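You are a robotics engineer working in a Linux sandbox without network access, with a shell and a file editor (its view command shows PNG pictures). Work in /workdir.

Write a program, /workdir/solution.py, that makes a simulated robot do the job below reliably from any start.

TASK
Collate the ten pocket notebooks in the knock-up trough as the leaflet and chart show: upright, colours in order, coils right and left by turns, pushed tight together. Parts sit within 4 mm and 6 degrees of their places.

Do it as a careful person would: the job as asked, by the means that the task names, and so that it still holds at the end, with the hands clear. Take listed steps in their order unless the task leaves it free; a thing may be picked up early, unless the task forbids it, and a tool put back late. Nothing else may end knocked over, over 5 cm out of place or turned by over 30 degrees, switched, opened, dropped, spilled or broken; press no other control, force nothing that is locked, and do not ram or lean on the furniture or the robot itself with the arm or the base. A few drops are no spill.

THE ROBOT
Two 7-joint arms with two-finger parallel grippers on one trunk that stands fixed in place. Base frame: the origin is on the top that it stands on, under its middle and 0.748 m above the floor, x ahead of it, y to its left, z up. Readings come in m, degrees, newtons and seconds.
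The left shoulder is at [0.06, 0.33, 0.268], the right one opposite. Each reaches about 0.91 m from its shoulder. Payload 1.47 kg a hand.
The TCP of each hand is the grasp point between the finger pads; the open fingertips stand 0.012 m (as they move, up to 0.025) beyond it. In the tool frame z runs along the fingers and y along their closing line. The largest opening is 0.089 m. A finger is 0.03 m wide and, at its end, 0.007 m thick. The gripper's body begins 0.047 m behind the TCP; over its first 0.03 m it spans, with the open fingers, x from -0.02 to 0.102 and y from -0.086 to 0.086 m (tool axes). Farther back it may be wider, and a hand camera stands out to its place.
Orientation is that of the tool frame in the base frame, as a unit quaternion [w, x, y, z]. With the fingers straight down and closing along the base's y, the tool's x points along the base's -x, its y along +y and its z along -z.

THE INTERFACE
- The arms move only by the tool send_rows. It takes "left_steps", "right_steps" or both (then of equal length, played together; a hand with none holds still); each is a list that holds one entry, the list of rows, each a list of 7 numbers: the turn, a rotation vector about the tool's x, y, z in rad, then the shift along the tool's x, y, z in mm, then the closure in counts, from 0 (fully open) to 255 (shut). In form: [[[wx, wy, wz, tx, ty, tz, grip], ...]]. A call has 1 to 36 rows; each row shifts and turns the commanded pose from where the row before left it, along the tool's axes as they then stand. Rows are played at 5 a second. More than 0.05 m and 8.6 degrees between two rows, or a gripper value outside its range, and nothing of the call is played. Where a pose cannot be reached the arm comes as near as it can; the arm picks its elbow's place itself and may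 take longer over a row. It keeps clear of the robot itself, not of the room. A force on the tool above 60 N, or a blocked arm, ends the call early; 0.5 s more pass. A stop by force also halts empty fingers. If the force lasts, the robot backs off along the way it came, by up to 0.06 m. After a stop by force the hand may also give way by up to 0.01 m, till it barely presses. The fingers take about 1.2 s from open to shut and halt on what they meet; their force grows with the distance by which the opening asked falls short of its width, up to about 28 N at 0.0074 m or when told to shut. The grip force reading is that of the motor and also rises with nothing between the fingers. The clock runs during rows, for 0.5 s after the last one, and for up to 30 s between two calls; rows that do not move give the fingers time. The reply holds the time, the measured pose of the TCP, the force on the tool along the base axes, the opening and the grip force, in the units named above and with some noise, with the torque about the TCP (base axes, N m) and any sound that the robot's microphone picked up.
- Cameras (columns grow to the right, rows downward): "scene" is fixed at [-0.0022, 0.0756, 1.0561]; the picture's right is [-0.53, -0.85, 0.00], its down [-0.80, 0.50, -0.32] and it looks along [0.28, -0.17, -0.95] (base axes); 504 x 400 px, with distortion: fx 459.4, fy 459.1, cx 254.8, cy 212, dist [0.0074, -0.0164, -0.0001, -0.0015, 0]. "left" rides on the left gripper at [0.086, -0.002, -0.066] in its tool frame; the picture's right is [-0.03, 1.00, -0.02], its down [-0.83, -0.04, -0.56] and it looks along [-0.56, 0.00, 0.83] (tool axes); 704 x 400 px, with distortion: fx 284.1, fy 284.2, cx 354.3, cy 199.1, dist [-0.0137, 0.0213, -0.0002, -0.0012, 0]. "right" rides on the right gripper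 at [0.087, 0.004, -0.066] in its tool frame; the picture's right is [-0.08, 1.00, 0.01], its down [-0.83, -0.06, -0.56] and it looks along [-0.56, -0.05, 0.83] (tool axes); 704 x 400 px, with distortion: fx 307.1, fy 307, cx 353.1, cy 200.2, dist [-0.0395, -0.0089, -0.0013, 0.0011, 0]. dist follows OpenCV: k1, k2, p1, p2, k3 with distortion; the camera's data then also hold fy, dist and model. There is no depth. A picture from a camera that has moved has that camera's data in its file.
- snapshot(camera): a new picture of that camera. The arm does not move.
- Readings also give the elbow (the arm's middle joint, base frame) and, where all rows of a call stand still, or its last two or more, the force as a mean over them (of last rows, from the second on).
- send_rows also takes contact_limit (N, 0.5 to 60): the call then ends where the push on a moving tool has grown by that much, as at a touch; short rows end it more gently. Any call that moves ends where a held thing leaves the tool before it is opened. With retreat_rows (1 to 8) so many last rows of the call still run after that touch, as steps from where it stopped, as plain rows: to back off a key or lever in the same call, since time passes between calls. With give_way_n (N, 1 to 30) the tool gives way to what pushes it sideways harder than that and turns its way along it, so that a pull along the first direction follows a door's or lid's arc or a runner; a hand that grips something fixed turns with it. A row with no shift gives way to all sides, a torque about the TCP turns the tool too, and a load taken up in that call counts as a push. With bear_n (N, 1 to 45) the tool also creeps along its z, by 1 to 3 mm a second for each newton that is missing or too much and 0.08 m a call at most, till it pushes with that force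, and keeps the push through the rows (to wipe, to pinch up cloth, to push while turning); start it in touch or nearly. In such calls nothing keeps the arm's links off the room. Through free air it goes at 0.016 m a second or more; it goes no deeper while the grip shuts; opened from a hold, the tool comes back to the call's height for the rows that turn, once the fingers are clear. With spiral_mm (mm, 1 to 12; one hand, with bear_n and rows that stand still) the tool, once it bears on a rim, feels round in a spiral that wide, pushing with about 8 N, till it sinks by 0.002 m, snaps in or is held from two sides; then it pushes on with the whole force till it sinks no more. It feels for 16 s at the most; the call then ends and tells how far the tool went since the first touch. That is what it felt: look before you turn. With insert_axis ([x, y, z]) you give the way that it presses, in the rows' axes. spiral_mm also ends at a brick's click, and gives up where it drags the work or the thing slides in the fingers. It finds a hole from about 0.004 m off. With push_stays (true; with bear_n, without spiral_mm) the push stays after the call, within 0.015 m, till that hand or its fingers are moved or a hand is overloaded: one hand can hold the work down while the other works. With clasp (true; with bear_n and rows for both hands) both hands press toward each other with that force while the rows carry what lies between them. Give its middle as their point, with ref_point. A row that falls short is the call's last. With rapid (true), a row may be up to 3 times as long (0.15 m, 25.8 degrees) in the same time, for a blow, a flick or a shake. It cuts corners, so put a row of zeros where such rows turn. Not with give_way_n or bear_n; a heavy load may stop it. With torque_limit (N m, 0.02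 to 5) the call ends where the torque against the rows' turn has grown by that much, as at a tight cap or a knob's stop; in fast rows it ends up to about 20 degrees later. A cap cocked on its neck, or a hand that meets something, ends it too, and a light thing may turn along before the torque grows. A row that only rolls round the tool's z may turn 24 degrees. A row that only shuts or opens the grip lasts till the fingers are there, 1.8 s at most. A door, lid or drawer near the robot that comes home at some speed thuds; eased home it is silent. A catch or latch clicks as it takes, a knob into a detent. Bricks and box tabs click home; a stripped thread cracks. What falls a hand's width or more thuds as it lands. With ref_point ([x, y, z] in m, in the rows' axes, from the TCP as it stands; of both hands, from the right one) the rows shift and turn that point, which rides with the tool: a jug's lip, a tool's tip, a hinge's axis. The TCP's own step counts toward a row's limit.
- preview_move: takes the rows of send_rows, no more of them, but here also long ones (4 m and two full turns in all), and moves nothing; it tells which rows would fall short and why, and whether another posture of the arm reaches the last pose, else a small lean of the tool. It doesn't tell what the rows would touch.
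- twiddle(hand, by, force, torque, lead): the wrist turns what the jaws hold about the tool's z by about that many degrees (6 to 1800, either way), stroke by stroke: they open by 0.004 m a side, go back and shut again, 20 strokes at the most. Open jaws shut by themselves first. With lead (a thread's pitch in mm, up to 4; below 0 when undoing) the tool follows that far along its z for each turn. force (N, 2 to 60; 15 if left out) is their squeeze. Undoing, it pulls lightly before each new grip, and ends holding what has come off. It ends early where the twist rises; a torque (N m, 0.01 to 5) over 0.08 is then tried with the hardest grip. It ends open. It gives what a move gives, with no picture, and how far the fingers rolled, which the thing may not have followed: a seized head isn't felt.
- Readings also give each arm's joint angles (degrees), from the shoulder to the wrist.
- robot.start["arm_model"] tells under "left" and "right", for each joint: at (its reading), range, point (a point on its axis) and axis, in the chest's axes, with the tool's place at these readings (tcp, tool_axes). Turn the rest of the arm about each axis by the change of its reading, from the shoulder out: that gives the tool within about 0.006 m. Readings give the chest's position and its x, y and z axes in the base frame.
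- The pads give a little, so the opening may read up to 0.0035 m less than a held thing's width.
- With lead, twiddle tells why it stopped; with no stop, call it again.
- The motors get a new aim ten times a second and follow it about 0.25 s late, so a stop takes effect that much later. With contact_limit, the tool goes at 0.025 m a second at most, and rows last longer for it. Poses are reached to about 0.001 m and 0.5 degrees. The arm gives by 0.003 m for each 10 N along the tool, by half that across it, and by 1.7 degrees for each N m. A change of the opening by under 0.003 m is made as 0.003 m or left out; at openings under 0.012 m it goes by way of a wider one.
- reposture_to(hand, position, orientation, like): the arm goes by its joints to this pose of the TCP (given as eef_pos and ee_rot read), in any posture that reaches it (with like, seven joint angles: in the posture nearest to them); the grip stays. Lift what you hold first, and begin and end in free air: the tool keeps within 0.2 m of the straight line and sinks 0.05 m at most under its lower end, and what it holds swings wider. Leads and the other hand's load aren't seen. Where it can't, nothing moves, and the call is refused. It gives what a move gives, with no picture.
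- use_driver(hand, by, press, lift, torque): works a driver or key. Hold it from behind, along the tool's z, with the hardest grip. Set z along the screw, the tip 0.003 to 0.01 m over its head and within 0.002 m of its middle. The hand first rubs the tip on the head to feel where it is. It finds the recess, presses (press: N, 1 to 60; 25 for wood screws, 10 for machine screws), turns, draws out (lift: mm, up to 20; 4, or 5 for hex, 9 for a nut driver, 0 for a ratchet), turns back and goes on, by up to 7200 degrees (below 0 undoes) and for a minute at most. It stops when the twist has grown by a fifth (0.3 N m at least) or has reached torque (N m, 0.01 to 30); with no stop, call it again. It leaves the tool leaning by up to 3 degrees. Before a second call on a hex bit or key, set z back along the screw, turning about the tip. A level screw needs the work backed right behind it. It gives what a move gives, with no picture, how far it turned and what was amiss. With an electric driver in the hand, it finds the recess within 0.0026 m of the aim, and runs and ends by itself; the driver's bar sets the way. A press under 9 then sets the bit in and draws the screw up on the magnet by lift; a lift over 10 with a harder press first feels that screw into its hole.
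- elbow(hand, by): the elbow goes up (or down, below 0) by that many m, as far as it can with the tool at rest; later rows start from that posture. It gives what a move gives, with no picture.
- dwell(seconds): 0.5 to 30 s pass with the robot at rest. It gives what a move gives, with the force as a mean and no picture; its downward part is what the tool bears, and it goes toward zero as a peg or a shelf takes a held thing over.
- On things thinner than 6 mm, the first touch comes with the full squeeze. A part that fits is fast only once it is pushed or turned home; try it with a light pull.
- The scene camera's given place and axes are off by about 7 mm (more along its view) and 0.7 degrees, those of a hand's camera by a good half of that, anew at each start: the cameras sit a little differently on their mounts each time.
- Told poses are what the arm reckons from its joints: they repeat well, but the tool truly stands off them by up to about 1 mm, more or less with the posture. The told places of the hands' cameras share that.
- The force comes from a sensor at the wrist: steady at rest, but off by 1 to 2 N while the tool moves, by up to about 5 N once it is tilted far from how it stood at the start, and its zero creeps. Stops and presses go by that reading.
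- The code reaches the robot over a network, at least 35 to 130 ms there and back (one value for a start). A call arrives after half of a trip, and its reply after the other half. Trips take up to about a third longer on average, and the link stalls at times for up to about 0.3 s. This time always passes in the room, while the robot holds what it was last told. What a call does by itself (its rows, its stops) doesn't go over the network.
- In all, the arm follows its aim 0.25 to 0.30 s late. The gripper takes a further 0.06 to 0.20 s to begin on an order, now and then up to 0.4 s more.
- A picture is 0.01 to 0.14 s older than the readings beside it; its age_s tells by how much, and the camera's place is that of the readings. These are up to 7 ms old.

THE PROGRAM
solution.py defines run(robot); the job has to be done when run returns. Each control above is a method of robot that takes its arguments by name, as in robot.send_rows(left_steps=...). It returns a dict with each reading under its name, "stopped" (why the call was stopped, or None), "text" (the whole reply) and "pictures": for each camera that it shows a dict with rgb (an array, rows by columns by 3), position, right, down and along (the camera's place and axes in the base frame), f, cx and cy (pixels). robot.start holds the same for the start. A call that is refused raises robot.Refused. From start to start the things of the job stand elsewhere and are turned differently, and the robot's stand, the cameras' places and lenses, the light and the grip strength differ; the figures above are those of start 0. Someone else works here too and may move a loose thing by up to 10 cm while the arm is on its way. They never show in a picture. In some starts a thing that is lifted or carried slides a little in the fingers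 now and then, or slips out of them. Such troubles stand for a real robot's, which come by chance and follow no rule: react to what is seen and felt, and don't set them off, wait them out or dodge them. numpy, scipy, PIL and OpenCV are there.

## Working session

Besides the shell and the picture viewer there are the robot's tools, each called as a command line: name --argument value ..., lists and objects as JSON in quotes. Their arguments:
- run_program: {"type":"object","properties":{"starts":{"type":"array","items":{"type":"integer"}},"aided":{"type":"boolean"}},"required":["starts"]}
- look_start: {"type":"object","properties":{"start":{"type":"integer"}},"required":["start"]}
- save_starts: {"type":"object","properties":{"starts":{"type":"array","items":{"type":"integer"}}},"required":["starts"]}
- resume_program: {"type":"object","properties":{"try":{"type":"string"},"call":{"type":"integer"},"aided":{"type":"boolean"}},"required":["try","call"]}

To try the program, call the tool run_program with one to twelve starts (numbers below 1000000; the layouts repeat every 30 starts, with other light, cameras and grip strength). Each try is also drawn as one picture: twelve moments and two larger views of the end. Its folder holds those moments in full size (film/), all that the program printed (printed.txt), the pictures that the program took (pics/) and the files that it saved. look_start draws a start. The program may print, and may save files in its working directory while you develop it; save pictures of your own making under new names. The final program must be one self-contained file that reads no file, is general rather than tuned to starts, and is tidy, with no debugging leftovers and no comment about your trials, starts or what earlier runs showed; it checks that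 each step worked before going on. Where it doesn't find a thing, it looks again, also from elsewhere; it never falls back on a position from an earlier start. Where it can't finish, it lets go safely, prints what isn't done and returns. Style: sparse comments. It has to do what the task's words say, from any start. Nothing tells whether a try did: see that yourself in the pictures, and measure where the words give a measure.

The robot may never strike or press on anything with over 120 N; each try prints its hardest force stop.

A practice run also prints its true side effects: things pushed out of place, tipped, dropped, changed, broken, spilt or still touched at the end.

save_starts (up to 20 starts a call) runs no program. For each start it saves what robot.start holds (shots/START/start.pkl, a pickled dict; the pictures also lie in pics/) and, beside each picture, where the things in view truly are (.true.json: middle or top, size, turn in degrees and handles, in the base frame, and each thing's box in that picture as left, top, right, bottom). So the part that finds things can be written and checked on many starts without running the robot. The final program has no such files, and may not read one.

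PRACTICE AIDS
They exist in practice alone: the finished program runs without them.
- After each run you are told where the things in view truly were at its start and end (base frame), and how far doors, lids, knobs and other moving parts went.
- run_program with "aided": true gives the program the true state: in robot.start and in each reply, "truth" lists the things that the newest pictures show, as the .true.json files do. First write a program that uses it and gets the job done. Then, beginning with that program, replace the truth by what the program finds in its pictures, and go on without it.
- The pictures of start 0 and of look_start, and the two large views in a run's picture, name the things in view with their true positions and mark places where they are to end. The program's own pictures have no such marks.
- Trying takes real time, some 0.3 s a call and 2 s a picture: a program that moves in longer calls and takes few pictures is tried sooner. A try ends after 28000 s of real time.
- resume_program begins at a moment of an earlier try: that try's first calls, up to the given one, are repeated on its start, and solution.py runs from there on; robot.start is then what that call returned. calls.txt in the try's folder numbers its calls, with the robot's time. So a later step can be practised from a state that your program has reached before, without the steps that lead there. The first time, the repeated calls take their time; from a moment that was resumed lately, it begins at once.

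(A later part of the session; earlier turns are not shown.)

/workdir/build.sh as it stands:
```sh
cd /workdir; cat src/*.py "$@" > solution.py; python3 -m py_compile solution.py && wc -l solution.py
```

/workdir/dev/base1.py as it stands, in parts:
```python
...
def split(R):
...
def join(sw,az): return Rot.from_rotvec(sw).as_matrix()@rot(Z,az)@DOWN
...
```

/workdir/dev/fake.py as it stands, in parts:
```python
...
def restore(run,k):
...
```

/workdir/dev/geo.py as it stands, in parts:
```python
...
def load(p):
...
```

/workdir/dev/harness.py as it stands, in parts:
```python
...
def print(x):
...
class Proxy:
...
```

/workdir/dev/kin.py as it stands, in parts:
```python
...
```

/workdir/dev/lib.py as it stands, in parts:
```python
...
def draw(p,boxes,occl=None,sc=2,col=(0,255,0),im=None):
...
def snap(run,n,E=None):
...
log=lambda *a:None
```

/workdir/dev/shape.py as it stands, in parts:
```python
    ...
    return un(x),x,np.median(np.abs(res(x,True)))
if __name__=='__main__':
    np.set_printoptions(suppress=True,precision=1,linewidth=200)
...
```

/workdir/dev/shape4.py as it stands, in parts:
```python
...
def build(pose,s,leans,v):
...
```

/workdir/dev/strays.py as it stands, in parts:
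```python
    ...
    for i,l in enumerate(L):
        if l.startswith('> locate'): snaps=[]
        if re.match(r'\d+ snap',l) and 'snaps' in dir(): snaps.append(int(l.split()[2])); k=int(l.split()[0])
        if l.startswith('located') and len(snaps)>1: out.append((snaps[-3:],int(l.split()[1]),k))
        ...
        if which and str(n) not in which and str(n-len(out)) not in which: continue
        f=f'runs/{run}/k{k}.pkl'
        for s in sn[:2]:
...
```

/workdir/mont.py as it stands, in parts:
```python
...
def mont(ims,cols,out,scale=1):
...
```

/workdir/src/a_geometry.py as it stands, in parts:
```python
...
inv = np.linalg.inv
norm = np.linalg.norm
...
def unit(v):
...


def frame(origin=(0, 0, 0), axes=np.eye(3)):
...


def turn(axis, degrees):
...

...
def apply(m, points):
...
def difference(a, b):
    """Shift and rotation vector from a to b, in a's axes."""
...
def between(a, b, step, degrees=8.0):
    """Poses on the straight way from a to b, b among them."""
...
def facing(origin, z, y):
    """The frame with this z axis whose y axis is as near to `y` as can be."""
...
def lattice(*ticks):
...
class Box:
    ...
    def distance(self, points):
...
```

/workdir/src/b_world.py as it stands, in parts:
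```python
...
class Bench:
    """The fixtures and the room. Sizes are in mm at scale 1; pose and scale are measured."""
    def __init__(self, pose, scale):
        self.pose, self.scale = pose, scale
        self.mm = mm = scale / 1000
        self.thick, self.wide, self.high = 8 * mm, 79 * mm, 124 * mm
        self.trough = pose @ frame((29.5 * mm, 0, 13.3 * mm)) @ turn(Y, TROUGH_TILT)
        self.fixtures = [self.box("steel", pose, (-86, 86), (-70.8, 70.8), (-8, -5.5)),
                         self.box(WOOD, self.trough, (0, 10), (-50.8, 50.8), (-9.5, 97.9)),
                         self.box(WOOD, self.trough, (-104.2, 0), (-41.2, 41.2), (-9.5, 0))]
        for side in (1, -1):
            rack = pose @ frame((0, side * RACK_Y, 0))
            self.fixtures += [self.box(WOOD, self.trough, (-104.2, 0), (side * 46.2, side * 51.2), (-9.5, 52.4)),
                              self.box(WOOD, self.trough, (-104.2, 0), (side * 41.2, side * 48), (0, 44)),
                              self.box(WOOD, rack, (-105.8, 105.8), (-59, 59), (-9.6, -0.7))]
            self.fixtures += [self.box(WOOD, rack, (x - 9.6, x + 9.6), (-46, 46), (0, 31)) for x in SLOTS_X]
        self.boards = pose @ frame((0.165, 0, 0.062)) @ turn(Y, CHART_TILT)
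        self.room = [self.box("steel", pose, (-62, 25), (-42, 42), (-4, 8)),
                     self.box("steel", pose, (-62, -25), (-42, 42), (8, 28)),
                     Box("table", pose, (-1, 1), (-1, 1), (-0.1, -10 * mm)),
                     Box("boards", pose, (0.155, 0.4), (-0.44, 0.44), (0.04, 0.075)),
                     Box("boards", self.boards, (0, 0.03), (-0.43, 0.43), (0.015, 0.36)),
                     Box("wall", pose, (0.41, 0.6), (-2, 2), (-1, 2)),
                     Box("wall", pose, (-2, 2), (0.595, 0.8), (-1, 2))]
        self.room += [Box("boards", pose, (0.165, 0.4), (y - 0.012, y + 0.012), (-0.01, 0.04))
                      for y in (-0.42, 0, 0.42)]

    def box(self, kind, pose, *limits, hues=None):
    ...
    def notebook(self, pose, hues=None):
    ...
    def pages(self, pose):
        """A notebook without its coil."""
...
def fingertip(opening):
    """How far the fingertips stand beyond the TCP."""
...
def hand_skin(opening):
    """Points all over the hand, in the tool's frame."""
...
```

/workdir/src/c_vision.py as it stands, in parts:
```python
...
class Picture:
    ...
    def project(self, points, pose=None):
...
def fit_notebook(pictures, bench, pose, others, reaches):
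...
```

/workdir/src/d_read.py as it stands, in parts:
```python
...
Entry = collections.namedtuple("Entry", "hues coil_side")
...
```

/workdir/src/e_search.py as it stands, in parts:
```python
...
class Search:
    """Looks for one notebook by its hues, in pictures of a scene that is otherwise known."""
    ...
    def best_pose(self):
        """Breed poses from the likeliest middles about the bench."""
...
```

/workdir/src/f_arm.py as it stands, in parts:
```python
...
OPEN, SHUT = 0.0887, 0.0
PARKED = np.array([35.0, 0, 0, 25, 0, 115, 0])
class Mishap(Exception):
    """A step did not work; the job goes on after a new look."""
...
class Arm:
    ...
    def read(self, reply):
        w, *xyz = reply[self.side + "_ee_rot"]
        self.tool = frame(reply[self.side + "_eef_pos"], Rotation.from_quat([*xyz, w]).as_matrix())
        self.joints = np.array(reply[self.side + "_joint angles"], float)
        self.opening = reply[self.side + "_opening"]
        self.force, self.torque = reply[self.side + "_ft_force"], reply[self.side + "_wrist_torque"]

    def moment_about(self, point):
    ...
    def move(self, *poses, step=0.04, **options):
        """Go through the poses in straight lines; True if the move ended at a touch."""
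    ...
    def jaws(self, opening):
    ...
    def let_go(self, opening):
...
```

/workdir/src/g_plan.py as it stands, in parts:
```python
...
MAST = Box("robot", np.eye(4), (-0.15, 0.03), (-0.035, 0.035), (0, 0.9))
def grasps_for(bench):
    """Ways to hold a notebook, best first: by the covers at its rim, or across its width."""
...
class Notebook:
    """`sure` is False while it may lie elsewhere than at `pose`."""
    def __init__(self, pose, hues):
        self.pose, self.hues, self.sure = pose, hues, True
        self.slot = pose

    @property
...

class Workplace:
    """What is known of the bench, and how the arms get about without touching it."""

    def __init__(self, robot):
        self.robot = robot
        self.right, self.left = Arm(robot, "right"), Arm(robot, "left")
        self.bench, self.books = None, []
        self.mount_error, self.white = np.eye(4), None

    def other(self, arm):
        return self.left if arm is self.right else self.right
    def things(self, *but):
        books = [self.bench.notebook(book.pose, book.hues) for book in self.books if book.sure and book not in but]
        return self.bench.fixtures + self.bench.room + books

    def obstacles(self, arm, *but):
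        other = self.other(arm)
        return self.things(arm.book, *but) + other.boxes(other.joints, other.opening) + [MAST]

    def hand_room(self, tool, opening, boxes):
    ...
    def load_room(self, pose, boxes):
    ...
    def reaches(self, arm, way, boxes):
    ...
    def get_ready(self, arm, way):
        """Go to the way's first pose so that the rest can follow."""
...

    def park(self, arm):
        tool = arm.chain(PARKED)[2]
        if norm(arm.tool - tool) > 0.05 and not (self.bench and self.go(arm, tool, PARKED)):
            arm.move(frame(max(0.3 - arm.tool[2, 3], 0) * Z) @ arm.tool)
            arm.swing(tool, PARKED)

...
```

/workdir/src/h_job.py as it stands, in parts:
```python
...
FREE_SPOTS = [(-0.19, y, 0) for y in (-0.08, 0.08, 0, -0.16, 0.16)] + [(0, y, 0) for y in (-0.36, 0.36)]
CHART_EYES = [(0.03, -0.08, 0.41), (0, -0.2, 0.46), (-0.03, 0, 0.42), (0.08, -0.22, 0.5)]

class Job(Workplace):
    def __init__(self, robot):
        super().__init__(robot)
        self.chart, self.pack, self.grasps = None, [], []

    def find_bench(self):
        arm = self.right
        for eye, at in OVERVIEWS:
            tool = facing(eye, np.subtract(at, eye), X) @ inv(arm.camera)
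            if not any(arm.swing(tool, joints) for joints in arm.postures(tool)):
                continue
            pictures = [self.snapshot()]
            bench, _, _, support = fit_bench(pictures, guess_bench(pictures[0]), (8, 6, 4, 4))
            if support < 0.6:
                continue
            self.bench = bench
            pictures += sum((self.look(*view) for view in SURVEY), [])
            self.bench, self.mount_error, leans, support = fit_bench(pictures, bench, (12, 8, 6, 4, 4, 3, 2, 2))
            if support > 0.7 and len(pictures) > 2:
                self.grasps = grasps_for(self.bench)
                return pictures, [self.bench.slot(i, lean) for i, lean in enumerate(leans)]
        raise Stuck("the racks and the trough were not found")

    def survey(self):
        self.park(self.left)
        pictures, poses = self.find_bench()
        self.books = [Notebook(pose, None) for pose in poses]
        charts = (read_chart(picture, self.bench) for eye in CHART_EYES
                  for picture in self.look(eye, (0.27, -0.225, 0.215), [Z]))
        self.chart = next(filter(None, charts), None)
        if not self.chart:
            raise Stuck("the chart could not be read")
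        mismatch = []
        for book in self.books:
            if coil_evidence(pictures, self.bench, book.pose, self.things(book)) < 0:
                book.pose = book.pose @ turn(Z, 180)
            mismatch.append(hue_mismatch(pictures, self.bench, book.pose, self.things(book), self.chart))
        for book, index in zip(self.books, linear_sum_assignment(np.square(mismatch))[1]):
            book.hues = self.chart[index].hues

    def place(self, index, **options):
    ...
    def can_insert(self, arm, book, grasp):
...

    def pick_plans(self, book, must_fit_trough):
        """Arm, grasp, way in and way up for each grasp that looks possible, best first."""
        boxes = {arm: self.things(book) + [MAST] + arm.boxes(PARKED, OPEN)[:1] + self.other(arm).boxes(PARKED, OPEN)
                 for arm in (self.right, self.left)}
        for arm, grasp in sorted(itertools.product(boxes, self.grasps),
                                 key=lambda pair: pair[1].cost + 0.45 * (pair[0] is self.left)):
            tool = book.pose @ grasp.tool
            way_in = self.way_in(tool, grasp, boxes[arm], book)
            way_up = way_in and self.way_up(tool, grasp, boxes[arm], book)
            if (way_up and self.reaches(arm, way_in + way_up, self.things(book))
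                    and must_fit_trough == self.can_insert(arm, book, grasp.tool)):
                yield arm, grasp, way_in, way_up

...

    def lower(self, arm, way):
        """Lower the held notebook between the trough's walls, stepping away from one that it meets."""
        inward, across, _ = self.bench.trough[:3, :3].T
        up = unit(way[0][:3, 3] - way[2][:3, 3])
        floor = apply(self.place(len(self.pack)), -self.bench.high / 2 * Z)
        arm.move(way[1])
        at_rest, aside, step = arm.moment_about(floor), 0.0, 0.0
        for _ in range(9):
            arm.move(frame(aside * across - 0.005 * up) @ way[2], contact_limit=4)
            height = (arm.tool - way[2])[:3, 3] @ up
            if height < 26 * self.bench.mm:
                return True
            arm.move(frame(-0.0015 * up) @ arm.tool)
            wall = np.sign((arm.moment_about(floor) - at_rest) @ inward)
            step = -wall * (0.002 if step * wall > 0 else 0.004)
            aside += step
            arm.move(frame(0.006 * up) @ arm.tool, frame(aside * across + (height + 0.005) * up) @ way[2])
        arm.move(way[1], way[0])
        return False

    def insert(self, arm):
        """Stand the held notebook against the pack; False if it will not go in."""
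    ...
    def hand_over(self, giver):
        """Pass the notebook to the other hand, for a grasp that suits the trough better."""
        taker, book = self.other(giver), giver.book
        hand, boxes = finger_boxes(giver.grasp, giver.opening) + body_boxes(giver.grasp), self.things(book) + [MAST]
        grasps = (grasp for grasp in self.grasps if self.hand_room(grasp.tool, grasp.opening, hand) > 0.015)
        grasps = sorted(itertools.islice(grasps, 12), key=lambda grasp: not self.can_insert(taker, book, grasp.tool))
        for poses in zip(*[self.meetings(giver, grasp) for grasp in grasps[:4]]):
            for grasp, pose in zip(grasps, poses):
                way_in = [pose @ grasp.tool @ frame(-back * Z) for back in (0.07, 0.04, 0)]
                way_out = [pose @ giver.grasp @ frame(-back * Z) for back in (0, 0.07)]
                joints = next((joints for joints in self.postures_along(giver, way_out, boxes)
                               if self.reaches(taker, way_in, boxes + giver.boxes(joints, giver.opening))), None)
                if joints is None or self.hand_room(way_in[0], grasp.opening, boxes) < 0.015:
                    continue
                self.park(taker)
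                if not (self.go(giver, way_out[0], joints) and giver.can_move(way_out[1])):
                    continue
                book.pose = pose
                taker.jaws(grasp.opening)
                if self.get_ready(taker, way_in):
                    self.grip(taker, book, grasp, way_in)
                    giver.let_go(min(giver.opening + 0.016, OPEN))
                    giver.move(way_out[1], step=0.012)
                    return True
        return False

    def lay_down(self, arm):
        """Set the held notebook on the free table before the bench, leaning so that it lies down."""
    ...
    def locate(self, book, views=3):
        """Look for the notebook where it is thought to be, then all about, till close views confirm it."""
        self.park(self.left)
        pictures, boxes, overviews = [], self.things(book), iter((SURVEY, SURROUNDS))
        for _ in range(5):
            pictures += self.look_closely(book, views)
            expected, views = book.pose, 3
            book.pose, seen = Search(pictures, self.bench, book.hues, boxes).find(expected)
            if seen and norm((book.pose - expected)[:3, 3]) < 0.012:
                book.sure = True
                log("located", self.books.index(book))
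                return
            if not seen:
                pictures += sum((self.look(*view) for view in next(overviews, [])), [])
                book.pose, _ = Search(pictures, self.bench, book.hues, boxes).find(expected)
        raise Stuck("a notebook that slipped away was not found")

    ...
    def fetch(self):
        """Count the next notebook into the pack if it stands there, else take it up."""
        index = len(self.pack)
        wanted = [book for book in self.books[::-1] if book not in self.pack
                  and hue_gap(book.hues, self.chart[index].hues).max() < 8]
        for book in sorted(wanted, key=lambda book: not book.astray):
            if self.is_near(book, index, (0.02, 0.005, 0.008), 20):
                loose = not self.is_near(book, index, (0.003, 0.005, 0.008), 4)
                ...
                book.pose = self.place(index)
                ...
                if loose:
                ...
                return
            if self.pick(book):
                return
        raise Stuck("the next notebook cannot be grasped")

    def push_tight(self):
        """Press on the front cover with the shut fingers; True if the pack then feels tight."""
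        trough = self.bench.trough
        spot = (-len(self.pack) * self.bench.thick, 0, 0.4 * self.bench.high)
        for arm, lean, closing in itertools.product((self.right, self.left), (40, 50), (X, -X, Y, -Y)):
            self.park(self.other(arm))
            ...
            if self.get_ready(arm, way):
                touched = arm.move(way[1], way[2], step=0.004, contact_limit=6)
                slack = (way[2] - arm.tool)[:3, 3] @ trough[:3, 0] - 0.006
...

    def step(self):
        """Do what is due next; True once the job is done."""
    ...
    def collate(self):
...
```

View /workdir/v/a.png

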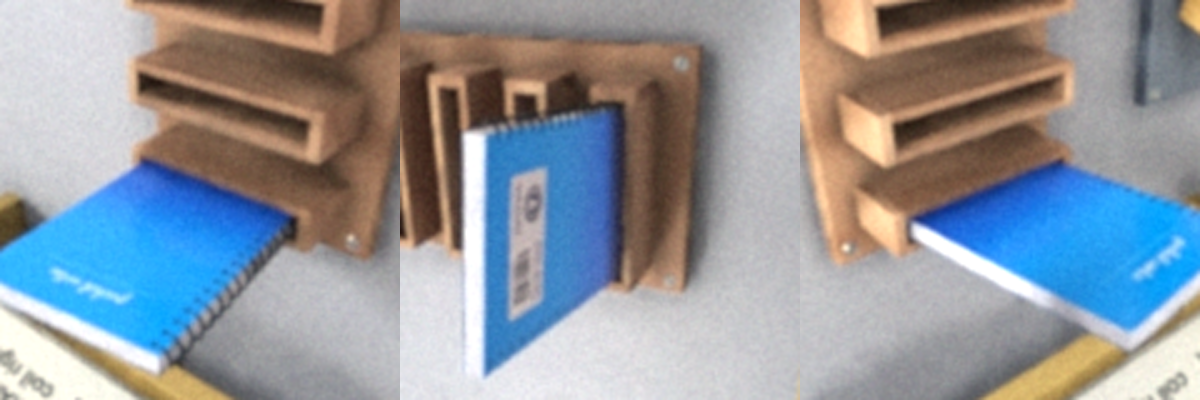

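```bash
cd /workdir && cat > /tmp/t.py <<'E'
import sys; sys.path.insert(0,'/workdir/dev')
from fake import *
for k in (89,104):
    j=restore('015_start7',k); b=j.books[9]
    arm,g,wi,wu=next(j.pick_plans(b,True)); print([apply(inv(j.bench.pose),w[:3,3])*1000 for w in wi+wu])
E
python3 /tmp/t.py;  c(){ sed 's/  */ /g; s/\. / /g; s/np.float64//g' | cut -c1-110; }; cat > /tmp/t.py <<'E'
import glob,re,numpy as np
for f in glob.glob('runs/01[245]_*/log.txt'):
    L=[l for l in open(f) if ' F [' in l]
    g=lambda l:(np.array(eval(re.search(r'F (\[.*?\])',l)[1])),float(re.search(r' o (\S+)',l)[1]))
    for a,b,c in zip(L,L[1:],L[2:]):
        (fa,oa),(fb,ob)=g(a),g(b)
        if oa>.02 and .006<ob<.01 and np.linalg.norm((fb-fa)[:2])>1.7: print(f[5:16],b.strip()); print('           ',c.strip())
E
python3 /tmp/t.py | c
```

```text
[array([  74.1, -200. ,  184.2]), array([  74.3, -200. ,  169.2]), array([  75.6, -200. ,  124.2]), array([  75.6, -200. ,  169.2]), array([  75.6, -200. ,  271.6])]
[array([  72.2, -180.3,  188.9]), array([  72.6, -181.2,  173.9]), array([  74.9, -186.6,  129.3]), array([  74.9, -186.6,  174.3]), array([  74.9, -186.6,  275.3])]
015_start7/ 95 send_r r 157.2 [ 75 -200 124.] [ 24 -12 -1 147 -1 43 -81.] F [2.3, -0.6, 0.1] o 0.0081
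 96 send_r r 158.7 [ 71 -201 133.] [ 24 -14 -1 147 -1 45 -81.] F [7.3, 0.1, -2.6] o 0.0081 and): the force on 
015_start7/ 152 send_r r 288.5 [ 78 -237 60.] [ -55 48 37 124 40 77 -154.] F [2.1, 0.8, 0.4] o 0.0081
 153 send_r r 289.9 [ 77 -237 104.] [ -58 41 41 126 42 81 -152.] F [-0.5, -0.3, -0.2] o 0.0081
015_start5/ 157 repost l 293.6 [ 42 31 295.] [ 34 -10 -1 117 18 80 -73.] F [-0.1, -0.7, -1.0] o 0.008
 159 send_r l 294.7 [ 26 30 224.] [ 34 -11 -0 129 19 69 -76.] F [-0.3, -0.6, -0.9] o 0.008
015_start1/ 291 repost r 707.1 [-130 -38 285.] [ 38 -45 -0 164 76 56 -124.] F [1.4, 0.0, -0.1] o 0.0076
 293 repost l 711.8 [-176 32 342.] [ 10 -68 34 139 30 85 138.] F [0.5, -0.1, 0.2] o 0.022 arm was blocked (upp
015_start1/ 339 repost r 823.3 [-130 -38 285.] [ 38 -45 -0 164 76 56 -124.] F [1.4, 0.3, -0.4] o 0.0076
 341 repost l 828.0 [-176 36 337.] [ 10 -68 34 140 30 85 139.] F [0.1, 0.2, 0.2] o 0.022 arm was blocked (uppe
```

```bash
cd /workdir && cat > /tmp/e.py <<'E'
import sys; sys.path.insert(0,'/workdir/dev'); from ed import sub
sub('b','''                     Box("wall", pose, (0.41''','''                     Box("shelves", pose, (-1.2, -0.6), (0.1, 0.8), (-1, 2)),
                     Box("wall", pose, (0.41''')
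sub('e',('    def find(','        middle = frame('),'''    def fitted(self, pose, reach):
        pose, support = fit_notebook(self.pictures, self.bench, pose, self.boxes, (reach, 5, 4, 3, 2, 2))
        score = self.score(pose[None])[0]
        return Match(score * support ** 2, pose, support, score)

    def find(self, expected):
        """The notebook's likeliest pose, and whether the pictures really show it there."""
        def better(*matches):
            return max(matches, key=lambda match: match.worth * (1.05 if match is matches[0] else 1))

        best = self.fitted(expected, 5)
        if best.support < 0.9 or best.score < 0.03:
            best = better(best, self.fitted(self.best_pose(), 8))
            for axis in (Z, Y):
                best = better(best, *[self.fitted(best.pose @ frame(shift * axis), 7)
                                      for shift in (-0.02, -0.01, 0.01, 0.02)])
''','poses[best] @ middle','best.pose @ middle','np.multiply(supports, 100), scores * 100','round(best.support, 2), round(best.score, 2)',
'supports[best] > 0.6 and scores[best] > 0.03','best.support > 0.65 and best.score > 0.03',
'''def palette(''','''Match = collections.namedtuple("Match", "worth pose support score")


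def palette(''')
E
python3 /tmp/e.py
cat > dev/t6.py <<'E'
from lib import *
import lib,time
from multiprocessing import Pool
def cases(pat):
    for f in sorted(glob.glob(f'runs/{pat}/log.txt')):
        run=f.split('/')[1]; snaps=None
        for l in open(f):
            if l.startswith('> locate'): snaps=[]; k=int(l.split()[2]); first=None
            if re.match(r'\d+ snap',l) and snaps is not None: snaps.append(int(l.split()[2]))
            if (l.startswith('located') or 'was not found' in l) and len(snaps)>1: yield run,k,snaps
def one(c):
    run,k,snaps=c; d=pickle.load(open(f'runs/{run}/k{k}.pkl','rb')); pics=[snap(run,n) for n in snaps]; b=pics[0].bench
    P0,h=[(P,h) for P,h,s in d['books'] if not s][0]; known=[(P,h) for P,h,s in d['books'] if s]
    boxes=b.fixtures+b.room+[b.notebook(P,h) for P,h in known]; T=[t for p in pics for t in p.truth]
    tr=max(T,key=lambda t:min(norm(t['centre']-P[:3,3]) for P,_ in known)); out=[]; L=[]; lib.log=lambda *a:L.append(a); t=time.time()
    for n in sorted({len(pics)-3 if len(pics)>6 else len(pics),len(pics)}):
        P0,ok=Search(pics[:n],b,h,boxes).find(P0); m=np.sort(L[-1][4])
        out.append(f"n{n} e{norm(P0[:3,3]-tr['centre'])*1000:.0f} a{np.degrees(np.arccos(P0[2,2]))-tr.get('tilt',0):.0f} s{L[-1][2]} {L[-1][3]:.1f} m{m[-1]-m[-2]:.1f}")
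    return f'{run} {k}: '+' | '.join(out)+f' {time.time()-t:.0f}s'
if __name__=='__main__':
    with Pool(2) as p:
        for x in p.imap(one,list(cases(sys.argv[1]))): print(x)
E
python3 dev/t6.py '015_*'
```

```text
015_start1 26: n6 e1 a0 s0.99 9.5 m5.5 4s
015_start11 25: n3 e1 a0 s1.0 1.8 m0.4 1s
015_start11 62: n3 e1 a0 s0.99 2.5 m1.5 1s
015_start11 85: n4 e6 a-1 s0.88 5.0 m5.3 | n7 e1 a-1 s0.79 9.2 m8.4 8s
015_start11 138: n3 e1 a0 s1.0 3.3 m1.2 1s
015_start11 175: n6 e0 a0 s0.97 10.8 m5.2 4s
015_start13 26: n6 e1 a-0 s0.98 8.0 m2.8 4s
015_start13 50: n6 e1 a0 s0.98 8.8 m2.2 4s
015_start24 64: n8 e2 a-0 s0.97 2.7 m2.4 | n11 e1 a-0 s0.99 6.2 m4.1 9s
015_start3 26: n6 e1 a0 s0.99 6.6 m3.5 4s
015_start3 98: n6 e1 a0 s0.95 10.5 m5.9 4s
015_start3 273: n8 e1 a0 s0.94 5.2 m1.3 | n11 e1 a0 s0.96 9.5 m1.6 8s
015_start3 335: n6 e1 a-0 s0.99 6.1 m3.5 4s
015_start5 121: n6 e1 a0 s0.95 5.0 m0.5 4s
015_start5 201: n3 e1 a0 s0.96 2.6 m1.2 1s
015_start7 25: n3 e1 a0 s0.99 1.6 m0.6 1s
015_start7 97: n3 e0 a-1 s0.92 3.5 m1.0 1s
015_start7 113: n11 e7 a5 s0.75 6.0 m0.0 | n14 e7 a5 s0.79 8.8 m1.8 17s
015_start7 210: n6 e1 a0 s0.94 11.5 m6.2 4s
015_start9 63: n6 e0 a0 s0.99 5.2 m3.5 4s
```

```bash
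cd /workdir && cat > /tmp/t.py <<'E'
import sys; sys.path.insert(0,'/workdir/dev')
from t6 import *
ims=[]
for c in cases('015_start[17]*'):
    run,k,snaps=c
    if k not in (113,85): continue
    d=pickle.load(open(f'runs/{run}/k{k}.pkl','rb')); pics=[snap(run,n) for n in snaps]; b=pics[0].bench
    P0,h=[(P,h) for P,h,s in d['books'] if not s][0]; known=[(P,h) for P,h,s in d['books'] if s]
    boxes=b.fixtures+b.room+[b.notebook(P,h) for P,h in known]
    P,ok=Search(pics,b,h,boxes).find(P0)
    for p in pics[-3:]:
        q=p.project(P[:3,3]).astype(int); x,y=np.clip(q-100,0,(504,200))*2
        ims.append(draw(p,[b.pages(P)],boxes+[b.pages(P)])[y:y+400,x:x+400])
mont(ims,3,'v/a.png')
E
python3 /tmp/t.py
```

```text
(no output)
```

View /workdir/v/a.png

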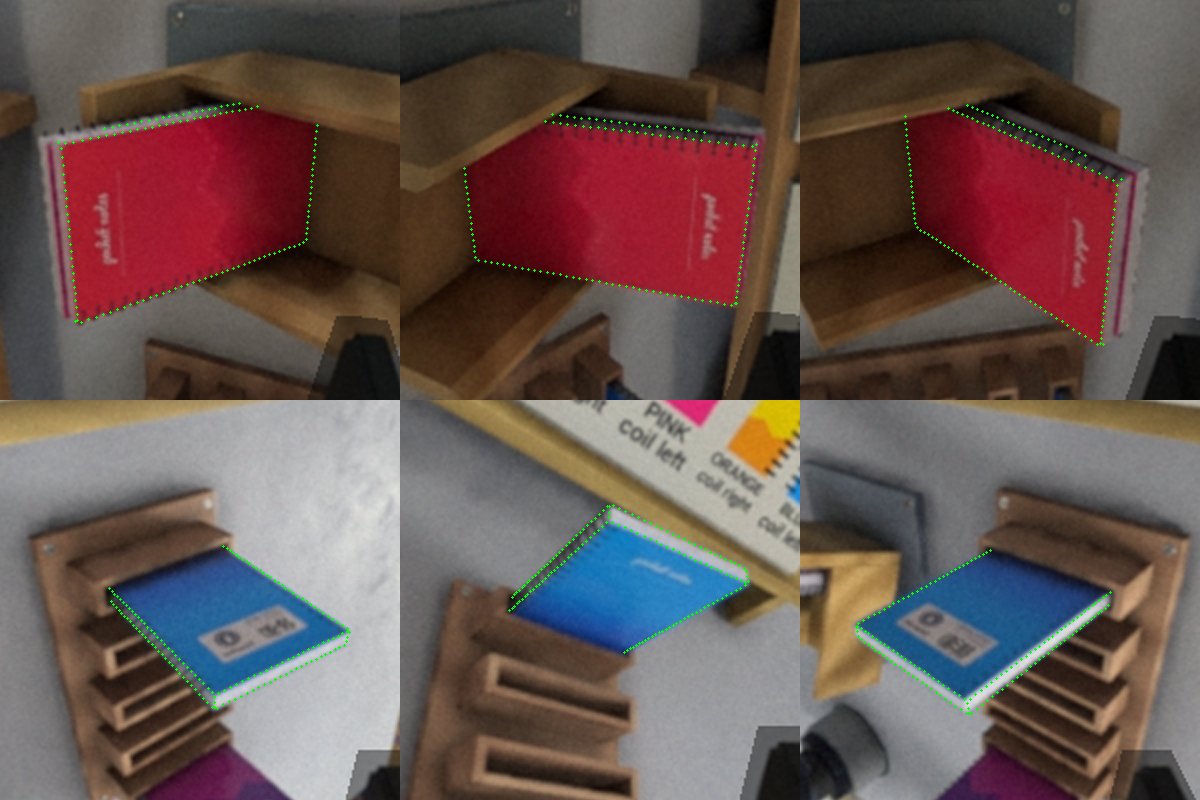

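```bash
cd /workdir && cat > /tmp/e.py <<'E'
import sys; sys.path.insert(0,'/workdir/dev'); from ed import sub
sub('f','''        self.force, self.torque = reply[self.side + "_ft_force"], reply[self.side + "_wrist_torque"]
''','''        self.force, self.torque = np.array([reply[self.side + "_ft_force"], reply[self.side + "_wrist_torque"]])
''')
sub('g','''        self.slot = pose
''','''        self.slot, self.misses = pose, []
''','''

class Workplace:''','''
    def has_failed(self, tool):
        changes = [difference(tool, miss) for miss in self.misses]
        return sum(norm(shift) < 0.015 and norm(spin) < 0.3 for shift, spin in changes) > 1


class Workplace:''','''        return self.bench.fixtures + self.bench.room + books
''','''        return self.bench.fixtures + self.bench.room + books

    def stands(self):
        return [MAST] + [arm.boxes(PARKED, OPEN)[0] for arm in (self.right, self.left)]
''')
sub('h','''        for book, index in zip(self.books, linear_sum_assignment(np.square(mismatch))[1]):
            book.hues = self.chart[index].hues
''','''        for book, lean, index in zip(self.books, leans, linear_sum_assignment(np.square(mismatch))[1]):
            # Grasped nearly upright, a notebook does not bind in its slot.
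            slot = self.books.index(book)
            book.pose = self.bench.slot(slot, lean / 3) @ inv(self.bench.slot(slot, lean)) @ book.pose
            book.hues = self.chart[index].hues
''','return pictures, [self.bench.slot(i, lean) for i, lean in enumerate(leans)]','return pictures, leans',
'''        pictures, poses = self.find_bench()
        self.books = [Notebook(pose, None) for pose in poses]
''','''        pictures, leans = self.find_bench()
        self.books = [Notebook(self.bench.slot(slot, lean), None) for slot, lean in enumerate(leans)]
''',
('        boxes = {arm: self.things(book)','            way_up = way_in and'),'''        boxes = self.things(book) + self.stands()
        for grasp in self.grasps:
            tool = book.pose @ grasp.tool
            way_in = not book.has_failed(tool) and self.way_in(tool, grasp, boxes, book)
''',('    def pick_plans(','    def lower('),'''    def pick_plans(self, book):
        """Arm, grasp, way in and way up for each grasp that looks possible; first those that suit the trough."""
        boxes, others = self.things(book) + self.stands(), []

        @functools.lru_cache(None)
        def ways(index):
            grasp = self.grasps[index]
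            tool = book.pose @ grasp.tool
            way_in = tool[2, 2] < 0.1 and not book.has_failed(tool) and self.way_in(tool, grasp, boxes, book)
            return grasp, way_in, way_in and self.way_up(tool, grasp, boxes, book)

        for arm, index in sorted(itertools.product((self.right, self.left), range(len(self.grasps))),
                                 key=lambda pair: self.grasps[pair[1]].cost + 0.45 * (pair[0] is self.left)):
            grasp, way_in, way_up = ways(index)
            if way_up and self.reaches(arm, way_in + way_up, self.things(book)):
                if self.can_insert(arm, book, grasp.tool):
                    yield arm, grasp, way_in, way_up
                else:
                    others.append((arm, grasp, way_in, way_up))
        yield from others

    def pick(self, book):
        """Take the notebook and lift it; False if no grasp is within reach."""
        for arm, grasp, way_in, way_up in self.pick_plans(book):
            self.park(self.other(arm))
            arm.jaws(grasp.opening)
            if self.get_ready(arm, way_in + way_up):
                unloaded = self.grip(arm, book, grasp, way_in)
                if arm.book and self.lift(arm, way_up, unloaded):
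                    return True
                arm.let_go(grasp.opening)
                book.misses.append(way_in[2])
                book.sure = False
                arm.move(arm.tool @ frame(-0.04 * Z), way_in[0], step=0.015)
                raise Mishap("a notebook could not be taken up")
        return False

    def grip(self, arm, book, grasp, way):
        """Shut the fingers on the notebook, which becomes the arm's if they meet it. Gives the force before."""
        arm.move(way[1])
        unloaded = arm.force
        arm.move(way[2], contact_limit=8)
        if norm(difference(way[2], arm.tool)[0]) < 0.004:
            arm.jaws(SHUT)
            if -0.005 < arm.opening - grasp.width < 0.0035:
                arm.book, arm.grasp = book, grasp.tool
        return unloaded

    def lift(self, arm, way, unloaded):
        """Draw the notebook out, giving way sideways wherever it binds; False if it will not come."""
        goal, along = way[0], unit((way[0] - arm.tool)[:3, 3])
        for _ in range(4):
            push = arm.force - unloaded
            aside = frame(np.clip(0.0007 * (push - push @ along * along), -0.002, 0.002))
            goal = aside @ goal
            if not arm.move(aside @ arm.tool, goal, contact_limit=8):
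                arm.move(way[1])
                return True
        return False

    def drag_shifts(self, book):
        """Shifts that slide a notebook past all else towards the open table, best first."""
        boxes = [box for box in self.things(book) if box.kind != "table"] + self.stands()
        cover = apply(book.pose, lattice([0], (-40, 0, 40), range(-60, 61, 20)) * self.bench.mm) * (1, 1, 0)
        shadow = np.vstack([cover + (self.bench.pose[2, 3] + z) * Z for z in (-0.005, 0.05)])
        at_rest, shifts = min(self.load_room(book.pose, boxes), 0), []
        for heading in range(0, 360, 10):
            for length in np.arange(0.01, 0.25, 0.01):
                shift = length * apply(turn(Z, heading), X)
                pose = frame(shift) @ book.pose
                x, y, _ = apply(inv(self.bench.pose), pose[:3, 3])
                if self.load_room(pose, boxes) < at_rest - 0.002:
                    break
                if length > 0.025 and x > -0.26 and abs(y) < 0.38:
                    room = np.minimum(np.min([box.distance(shadow + shift) for box in boxes], 0), 0.035)
                    shifts.append((room.mean() + room.min() - 0.05 * length, shift))
        return [shift for _, shift in sorted(shifts, key=lambda pair: -pair[0])]

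    def drag(self, book):
        """Slide a notebook that offers no grasp out from where it lies, under the shut fingertips."""
        boxes = [box for box in self.things(book) if box.kind != "table"] + self.stands()
        upper = np.sign(book.pose[2, 0])
        normal, table = upper * book.pose[:3, 0], self.bench.pose[2, 3] - 2 * self.bench.mm
        spots = apply(book.pose, lattice([4 * upper], (0, -20, 20), (0, -20, 20, -40, 40)) * self.bench.mm)
        downs = [unit(-Z - normal / 2)] + [apply(turn(Z, a) @ turn(Y, 25), -Z) for a in range(0, 360, 60)]
        tools = [facing(spot, down, X) @ turn(Z, roll) @ frame(-fingertip(SHUT) * Z)
                 for spot in sorted(spots, key=lambda spot: spot[2] + norm(spot - book.pose[:3, 3]) / 3)
                 for down in downs if down @ normal < -0.6 for roll in range(0, 360, 30)]
        tools = [tool for tool in tools
                 if all(self.hand_room(tool @ frame(-back * Z), SHUT, boxes) > 0.004 for back in (0, 0.03, 0.06))]
        for shift, arm, tool in itertools.product(self.drag_shifts(book)[::4], (self.right, self.left), tools[:60]):
            sunk = frame(shift + (table - apply(tool, fingertip(SHUT) * Z)[2]) * Z) @ tool
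            way = [tool @ frame(-0.06 * Z), tool @ frame(0.008 * Z), frame(shift) @ tool]
            if (all(self.hand_room(pose, SHUT, boxes) > 0.003 for pose in between(tool, sunk, 0.015)[::-1])
                    and self.reaches(arm, way, self.things(book))):
                self.park(self.other(arm))
                arm.jaws(SHUT)
                if self.get_ready(arm, way):
                    log("drag", self.bench.pose[:3, :3].T @ shift * 1000)
                    book.pose, book.sure = frame(shift) @ book.pose, False
                    arm.move(way[1], contact_limit=3)
                    arm.move(frame(shift) @ arm.tool, step=0.004, bear_n=5, contact_limit=20)
                    arm.move(arm.tool @ frame(-0.06 * Z), step=0.02)
                    return True
        return False

''','''                    self.grip(taker, book, grasp, way_in)
                    giver.let_go(min(giver.opening + 0.016, OPEN))
''','''                    self.grip(taker, book, grasp, way_in)
                    if not taker.book:
                        taker.jaws(grasp.opening)
                        taker.move(way_in[0], step=0.012)
                        return False
                    giver.let_go(min(giver.opening + 0.016, OPEN))
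''','''            if self.pick(book):
                return
''','''            if self.pick(book):
                return
            self.drags[index] += 1
            if book.astray and self.drags[index] < 8 and self.drag(book):
                return
''','''None, [], []
''','''None, [], []
        self.drags = collections.Counter()
''')
sub('dev/harness.py',"'shove'","'drag'")
E
python3 /tmp/e.py
cat > dev/mkresume.py <<'E'
import sys,pickle,base64,zlib,os
S=[]
for a in sys.argv[1:]:
    run,k=a.split(':'); st=pickle.load(open(f'runs/{run}/start.pkl','rb')); st.pop('truth',0)
    for p in st['pictures'].values(): p['rgb']=None
    S.append((st,pickle.load(open(f'runs/{run}/k{k}.pkl','rb')),int(k)))
open('/tmp/res.py','w').write('''
import base64, zlib
STATES = pickle.loads(zlib.decompress(base64.b64decode(%r)))
def run(robot):
    now = robot.start
    st, d, k = min(STATES, key=lambda s: norm(s[1]['joints'][0] - now['right_joint angles']))
    p = Proxy(robot); p.start = st; p.k = k; j = Job(p); pickle.dump(st, open('start.pkl', 'wb'))
    j.bench = Bench(*d['bench']); j.grasps = grasps_for(j.bench); j.chart = [Entry(*e) for e in d['chart']]; j.mount_error, j.white = d['E'], d['white']
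    for (P, h, s), S in zip(d['books'], d['slots']):
        b = Notebook(S, h); b.pose = P; b.sure = s; j.books.append(b)
    j.pack = [j.books[i] for i in d['pack']]
    for a, (i, g, asked, o) in zip((j.right, j.left), d['held']):
        a.read(now); a.book = None if i is None else j.books[i]; a.grasp = g; a.asked = asked
    n = len(j.pack); step = j.step; j.step = lambda: len(j.pack) > n or step()
    try: j.collate(); print('ok')
    except Stuck as e: print('Stuck ' + str(e))
'''%base64.b64encode(zlib.compress(pickle.dumps(S))))
os.system('sh build.sh dev/harness.py /tmp/res.py')
E
cat > dev/show.sh <<'E'
for r in "$@"; do echo "== $r"; grep -E "^(drag|DROP|< LOC|PRINT|> (hand|lay|grip)|< [a-z_]+ False)" runs/$r/log.txt | sed 's/  */ /g; s/\. / /g; s/np.float64//g; s/array//; s/<<run_path>.*>//' | cut -c1-120; done
E
python3 dev/mkresume.py 015_start11:188 015_start3:348 015_start13:67
```

```text
1380 solution.py
```

resume_program --try "015_start11" --call 188 --aided true

```text
start 11: the program ran to its end; ended at 426 s after 50 calls; force stops 0; side effects: none; picture: runs/016_start11/film.png
truly, at the start (base frame, m): pocket notebook middle [0.331, 0.177, 0.064], turned -80.0 degrees; pocket notebook middle [0.368, 0.184, 0.064], turned -80.0 degrees; pocket notebook middle [0.404, 0.19, 0.064], turned -80.0 degrees; pocket notebook middle [0.257, 0.164, 0.064], turned -80.0 degrees; pocket notebook middle [0.325, -0.23, 0.064], turned -80.0 degrees; pocket notebook middle [0.362, -0.223, 0.064], turned -80.0 degrees; pocket notebook middle [0.399, -0.217, 0.064], turned -80.0 degrees; pocket notebook middle [0.436, -0.211, 0.064], turned -80.0 degrees; pocket notebook middle [0.294, 0.171, 0.064], turned -80.0 degrees; pocket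 notebook middle [0.473, -0.204, 0.064], turned -80.0 degrees; leaflet middle [0.599, 0.207, 0.199], turned -82.0 degrees; collating chart middle [0.663, -0.18, 0.195], turned -80.0 degrees
truly, at the end (base frame, m): pocket notebook middle [0.331, 0.177, 0.064], turned -80.0 degrees; pocket notebook middle [0.368, 0.184, 0.064], turned -80.0 degrees; pocket notebook middle [0.404, 0.19, 0.064], turned -80.0 degrees; pocket notebook middle [0.257, 0.164, 0.064], turned -80.0 degrees; pocket notebook middle [0.378, -0.018, 0.086], turned 100.0 degrees; pocket notebook middle [0.393, -0.016, 0.081], turned 100.0 degrees; pocket notebook middle [0.399, -0.013, 0.078], turned -80.0 degrees; pocket notebook middle [0.407, -0.014, 0.076], turned 100.0 degrees; pocket notebook middle [0.294, 0.171, 0.064], turned -80.0 degrees; pocket notebook middle [0.386, -0.016, 0.083], turned -80.0 degrees; collating chart middle [0.663, -0.18, 0.195], turned -80.0 degrees; leaflet middle [0.599, 0.207, 0.199], turned -82.0 degrees
ok
```

resume_program --try "015_start13" --call 67 --aided true

```text
start 13: the program ran to its end; ended at 315 s after 41 calls; force stops 0; side effects: none; picture: runs/017_start13/film.png
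truly, at the start (base frame, m): pocket notebook middle [0.323, 0.181, 0.076], turned -97.0 degrees; pocket notebook middle [0.366, 0.175, 0.076], turned -97.0 degrees; pocket notebook middle [0.409, 0.17, 0.076], turned -97.0 degrees; pocket notebook middle [0.237, 0.192, 0.076], turned -97.0 degrees; pocket notebook middle [0.186, -0.205, 0.076], turned -97.0 degrees; pocket notebook middle [0.229, -0.21, 0.076], turned -97.0 degrees; pocket notebook middle [0.272, -0.216, 0.076], turned -97.0 degrees; pocket notebook middle [0.315, -0.222, 0.076], turned -97.0 degrees; pocket notebook middle [0.28, 0.186, 0.076], turned -97.0 degrees; pocket notebook middle [0.358, -0.227, 0.076], turned -97.0 degrees; leaflet middle [0.591, 0.141, 0.214], turned -97.0 degrees; collating chart middle [0.539, -0.281, 0.21], turned -98.0 degrees
truly, at the end (base frame, m): pocket notebook middle [0.286, 0.111, 0.049], turned -141.0 degrees; pocket notebook middle [0.366, 0.175, 0.076], turned -97.0 degrees; pocket notebook middle [0.409, 0.17, 0.076], turned -97.0 degrees; pocket notebook middle [0.237, 0.192, 0.076], turned -97.0 degrees; pocket notebook middle [0.186, -0.205, 0.076], turned -97.0 degrees; pocket notebook middle [0.229, -0.21, 0.076], turned -97.0 degrees; pocket notebook middle [0.272, -0.216, 0.076], turned -97.0 degrees; pocket notebook middle [0.438, -0.078, 0.056], turned 79.0 degrees; pocket notebook middle [0.28, 0.186, 0.076], turned -97.0 degrees; pocket notebook middle [0.358, -0.227, 0.076], turned -97.0 degrees; leaflet middle [0.591, 0.141, 0.214], turned -97.0 degrees; collating chart middle [0.54, -0.282, 0.21], turned -98.0 degrees
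Stuck the next notebook cannot be grasped
```

```bash
cd /workdir && sh dev/show.sh 016_start11 017_start13; c(){ sed 's/  */ /g; s/\. / /g; s/np.float64//g; s/\] \[[-0-9 .]*\] F/] F/' | cut -c1-130; }; grep -h -A4 "^drag" runs/016_start11/log.txt runs/017_start13/log.txt | c; grep cpu runs/017_start13/log.txt
```

```text
== 016_start11
< pick False cpu 3
drag [-46.1 38.4 0 ]
< LOC [-158 -122 -6.] n [ 0 -0 -1.] head [-0.7 -0.7 -0 ] err (([-0.2, 0.4, -0.4]), 90, 90)
> grip 211 right ((5.1), (0.074))
< insert False cpu 0
> hand_over 216 right 
> grip 221 left ((0.0), (0.007))
< LOC [16 0 78.] n [-0.9 -0 0.4] head [ 0.4 -0 0.9] err (([ 1.2, 1.2, -1.4]), 21, 21)
PRINT ok
== 017_start13
< pick False cpu 2
< drag False cpu 33
< pick False cpu 3
drag [-138.8 -17.9 0 ]
< LOC [-30 127 41.] n [-0.3 -0.9 0.4] head [-0.9 0.4 0.2] err (([ 0.2, 0.6, -0.7]), 79, 79)
< pick False cpu 2
< drag False cpu 36
< pick False cpu 3
drag [-39.7 -30.3 0 ]
< LOC [-30 127 40.] n [-0.3 -0.9 0.4] head [-0.9 0.4 0.2] err (([ 0.6, 0.7, -0.4]), 79, 80)
< pick False cpu 2
< drag False cpu 33
< pick False cpu 3
< drag False cpu 6
PRINT Stuck the next notebook cannot be grasped
drag [-46.1 38.4 0 ]
192 send_r r 334.3 [-129 -151 29.] F [-0.7, -1.0, 3.0] o 0.0 and): the force on the tool changed by as much as 
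193 send_r r 337.9 [-174 -112 23.] F [1.5, 0.4, 3.8] o 0.0 
194 send_r r 339.5 [-179 -110 80.] F [0.0, -0.3, 0.0] o 0.0 
> locate 194 
--
drag [-138.8 -17.9 0 ]
74 send_r r 200.3 [-47 124 102.] F [0.0, 0.0, 0.1] o 0.0 and): the force on the tool changed by as much as 
75 send_r r 208.2 [-177 130 37.] F [0.1, -0.6, 0.1] o 0.0 
76 send_r r 209.7 [-184 110 93.] F [0.3, -0.5, -0.4] o 0.0 
> locate 76 
--
drag [-39.7 -30.3 0 ]
93 send_r r 282.5 [-83 119 63.] F [0.1, -1.2, 0.6] o 0.0 and): the force on the tool changed by as much as 
94 send_r r 285.7 [-119 97 42.] F [0.7, -0.3, 0.0] o 0.0 
95 send_r r 287.2 [-130 73 97.] F [0.4, -0.2, -0.3] o 0.0 
> locate 95 
< pick False cpu 2
< drag False cpu 33
< pick False cpu 3
< pick False cpu 2
< drag False cpu 36
< pick False cpu 3
< pick False cpu 2
< drag False cpu 33
< pick False cpu 3
< drag False cpu 6
```

```bash
cd /workdir && cat > /tmp/e.py <<'E'
import sys; sys.path.insert(0,'/workdir/dev'); from ed import sub
sub('h',('    def drag_shifts(','    def lower('),'''    def slides(self, book, boxes):
        """Shifts that take a notebook past all else towards the open table, best first."""
        cover = apply(book.pose, lattice([0], (-40, 0, 40), range(-60, 61, 20)) * self.bench.mm) * (1, 1, 0)
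        shadow = np.vstack([cover + (self.bench.pose[2, 3] + z) * Z for z in (-0.005, 0.05)])

        def worth(shift):
            room = np.minimum(np.min([box.distance(shadow + shift) for box in boxes], 0), 0.035)
            return room.mean() + room.min() - 0.05 * norm(shift)

        def is_free(shift):
            x, y, _ = apply(inv(self.bench.pose), book.pose[:3, 3] + shift)
            inward = shift @ (self.bench.pose - book.pose)[:3, 3] > 0
            return (inward or x > -0.26 and abs(y) < 0.38) and self.load_room(frame(shift) @ book.pose, boxes) > least

        least, shifts = min(self.load_room(book.pose, boxes), 0) - 0.003, []
        for heading in range(0, 360, 15):
            line = np.outer(np.arange(0.01, 0.25, 0.01), (self.bench.pose @ turn(Z, heading))[:3, 0])
            free = list(itertools.takewhile(is_free, line))[2:]
            shifts += [max(part, key=worth) for part in (free[:4], free[4:]) if part]
        return sorted(shifts, key=worth, reverse=True)

    def presses(self, book):
        """Poses of the shut hand on the upper cover, if that is level enough to be dragged by."""
        upper = np.sign(book.pose[2, 0])
        normal = upper * book.pose[:3, 0]
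        spots = apply(book.pose, lattice([4 * upper], (0, -20, 20), (0, -20, 20, -40, 40)) * self.bench.mm)
        return [facing(spot, down, X) @ turn(Z, roll) @ frame(-fingertip(SHUT) * Z)
                for spot in sorted(spots, key=lambda spot: spot[2] + norm(spot - book.pose[:3, 3]) / 3)
                for down in [unit(-Z - normal), *DOWNWARDS] if down @ normal < -0.85 and normal[2] > 0.6
                for roll in range(0, 360, 30)]

    def pushes(self, book, shift):
        """Poses of the shut hand just behind the notebook."""
        ahead, body = unit(shift), [self.bench.notebook(book.pose)]
        for aside, rise, down, roll in itertools.product((0, 0.02, -0.02), (-0.01, 0.01, 0.03), DOWNWARDS,
                                                         (0, 180, 90, 270)):
            tip = book.pose[:3, 3] + aside * np.cross(Z, ahead) + rise * Z - 0.16 * ahead
            tool = facing(tip, down, ahead) @ turn(Z, roll) @ frame(-fingertip(SHUT) * Z)
            tool = frame(max(0.003 - self.hand_room(tool, SHUT, [self.bench.table]), 0) * Z) @ tool
            for _ in range(8):
                room = self.hand_room(tool, SHUT, body)
                if room < 0.006:
                    yield tool
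                    break
                tool = frame((room - 0.004) * ahead) @ tool

    def slide(self, book):
        """Drag or push a notebook that offers no grasp out from where it lies; False if neither can be done."""
        boxes = [box for box in self.things(book) if box is not self.bench.table] + self.stands()

        def can_land(tool):
            above = [tool @ frame(-back * Z) for back in (0.02, 0.04, 0.07)]
            return (self.hand_room(tool, SHUT, boxes) > 0.003 and not book.has_failed(tool) and all(
                self.hand_room(pose, SHUT, boxes + [self.bench.notebook(book.pose)]) > 0.003 for pose in above))

        presses = list(itertools.islice(filter(can_land, self.presses(book)), 60))
        for shift, pressing in itertools.product(self.slides(book, boxes), (True, False)):
            for tool in presses if pressing else filter(can_land, self.pushes(book, shift)):
                sink = pressing * (apply(tool, fingertip(SHUT) * Z)[2] - self.bench.pose[2, 3])
                if any(self.hand_room(pose, SHUT, boxes) < 0.002
                       for pose in between(tool, frame(shift - sink * Z) @ tool, 0.012)[::-1]):
                    continue
                way = [tool @ frame(-0.07 * Z), tool @ frame(0.008 * pressing * Z), frame(shift) @ tool]
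                arm = self.shut_hand_at(way)
                if arm:
                    log("drag", pressing, self.bench.pose[:3, :3].T @ shift * 1000)
                    book.pose, book.sure = frame(shift) @ book.pose, False
                    book.misses += [tool, tool]
                    arm.move(way[1], contact_limit=3)
                    arm.move(frame(shift) @ arm.tool, step=0.004, **DRAGGING if pressing else PUSHING)
                    arm.move(frame(-0.003 * unit(shift)) @ arm.tool @ frame(-0.07 * Z), contact_limit=15)
                    return True
        return False

''','self.drag(book)','self.slide(book)','self.drags[index] < 8','self.drags[index] < 10','''CHART_EYES =''','''DOWNWARDS = [-Z] + [apply(turn(Z, heading) @ turn(Y, 25), -Z) for heading in range(0, 360, 60)]
DRAGGING, PUSHING = {"bear_n": 5, "contact_limit": 20}, {"contact_limit": 10}
CHART_EYES =''',('        for arm, lean, closing in','                touched = arm.move'),'''        for lean, closing in itertools.product((40, 50), (X, -X, Y, -Y)):
            tool = trough @ facing(spot, apply(turn(Y, -lean), -Z), closing) @ frame(-fingertip(SHUT) * Z)
            overlap = apply(inv(trough) @ tool, hand_skin(SHUT))[:, 0].max() - spot[0]
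            way = [frame(trough[:3, :3] @ (x - overlap, 0, z)) @ tool
                   for x, z in ((-0.02, 0.08), (-0.02, 0), (0.006, 0))]
            room = min(self.hand_room(pose, SHUT, self.things(self.pack[-1]) + self.stands()) for pose in way[:2])
            arm = room > 0.003 and self.shut_hand_at(way)
            if arm:
''')
sub('g','''    def park(self''','''    def shut_hand_at(self, way):
        """The arm whose shut hand could be brought to the way's start, or None."""
        for arm in (self.right, self.left):
            if self.reaches(arm, way, self.things()):
                self.park(self.other(arm))
                arm.jaws(SHUT)
                if self.get_ready(arm, way):
                    return arm
        return None

    def park(self''')
sub('b','''        self.room = [self.box(''','''        self.table = Box("table", pose, (-1, 1), (-1, 1), (-0.1, -10 * mm))
        self.room = [self.table,
                     self.box(''','''                     Box("table", pose, (-1, 1), (-1, 1), (-0.1, -10 * mm)),
''','')
sub('dev/harness.py',"'drag'","'slide'")
E
python3 /tmp/e.py; python3 dev/mkresume.py 015_start13:67 015_start3:348
```

```text
1419 solution.py
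```

resume_program --try "015_start13" --call 67 --aided true

```text
start 13: the program ran to its end; ended at 602 s after 205 calls; force stops 0; side effects: none; picture: runs/018_start13/film.png
truly, at the start (base frame, m): pocket notebook middle [0.323, 0.181, 0.076], turned -97.0 degrees; pocket notebook middle [0.366, 0.175, 0.076], turned -97.0 degrees; pocket notebook middle [0.409, 0.17, 0.076], turned -97.0 degrees; pocket notebook middle [0.237, 0.192, 0.076], turned -97.0 degrees; pocket notebook middle [0.186, -0.205, 0.076], turned -97.0 degrees; pocket notebook middle [0.229, -0.21, 0.076], turned -97.0 degrees; pocket notebook middle [0.272, -0.216, 0.076], turned -97.0 degrees; pocket notebook middle [0.315, -0.222, 0.076], turned -97.0 degrees; pocket notebook middle [0.28, 0.186, 0.076], turned -97.0 degrees; pocket notebook middle [0.358, -0.227, 0.076], turned -97.0 degrees; leaflet middle [0.591, 0.141, 0.214], turned -97.0 degrees; collating chart middle [0.539, -0.281, 0.21], turned -98.0 degrees
truly, at the end (base frame, m): pocket notebook middle [0.286, 0.111, 0.051], turned -145.0 degrees; pocket notebook middle [0.366, 0.175, 0.076], turned -97.0 degrees; pocket notebook middle [0.409, 0.17, 0.076], turned -97.0 degrees; pocket notebook middle [0.237, 0.192, 0.076], turned -97.0 degrees; pocket notebook middle [0.186, -0.205, 0.076], turned -97.0 degrees; pocket notebook middle [0.229, -0.21, 0.076], turned -97.0 degrees; pocket notebook middle [0.272, -0.216, 0.076], turned -97.0 degrees; pocket notebook middle [0.35, -0.024, 0.089], turned 83.0 degrees; pocket notebook middle [0.28, 0.186, 0.076], turned -97.0 degrees; pocket notebook middle [0.358, -0.227, 0.076], turned -97.0 degrees; collating chart middle [0.54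, -0.282, 0.21], turned -98.0 degrees; leaflet middle [0.591, 0.141, 0.214], turned -97.0 degrees
ok
```

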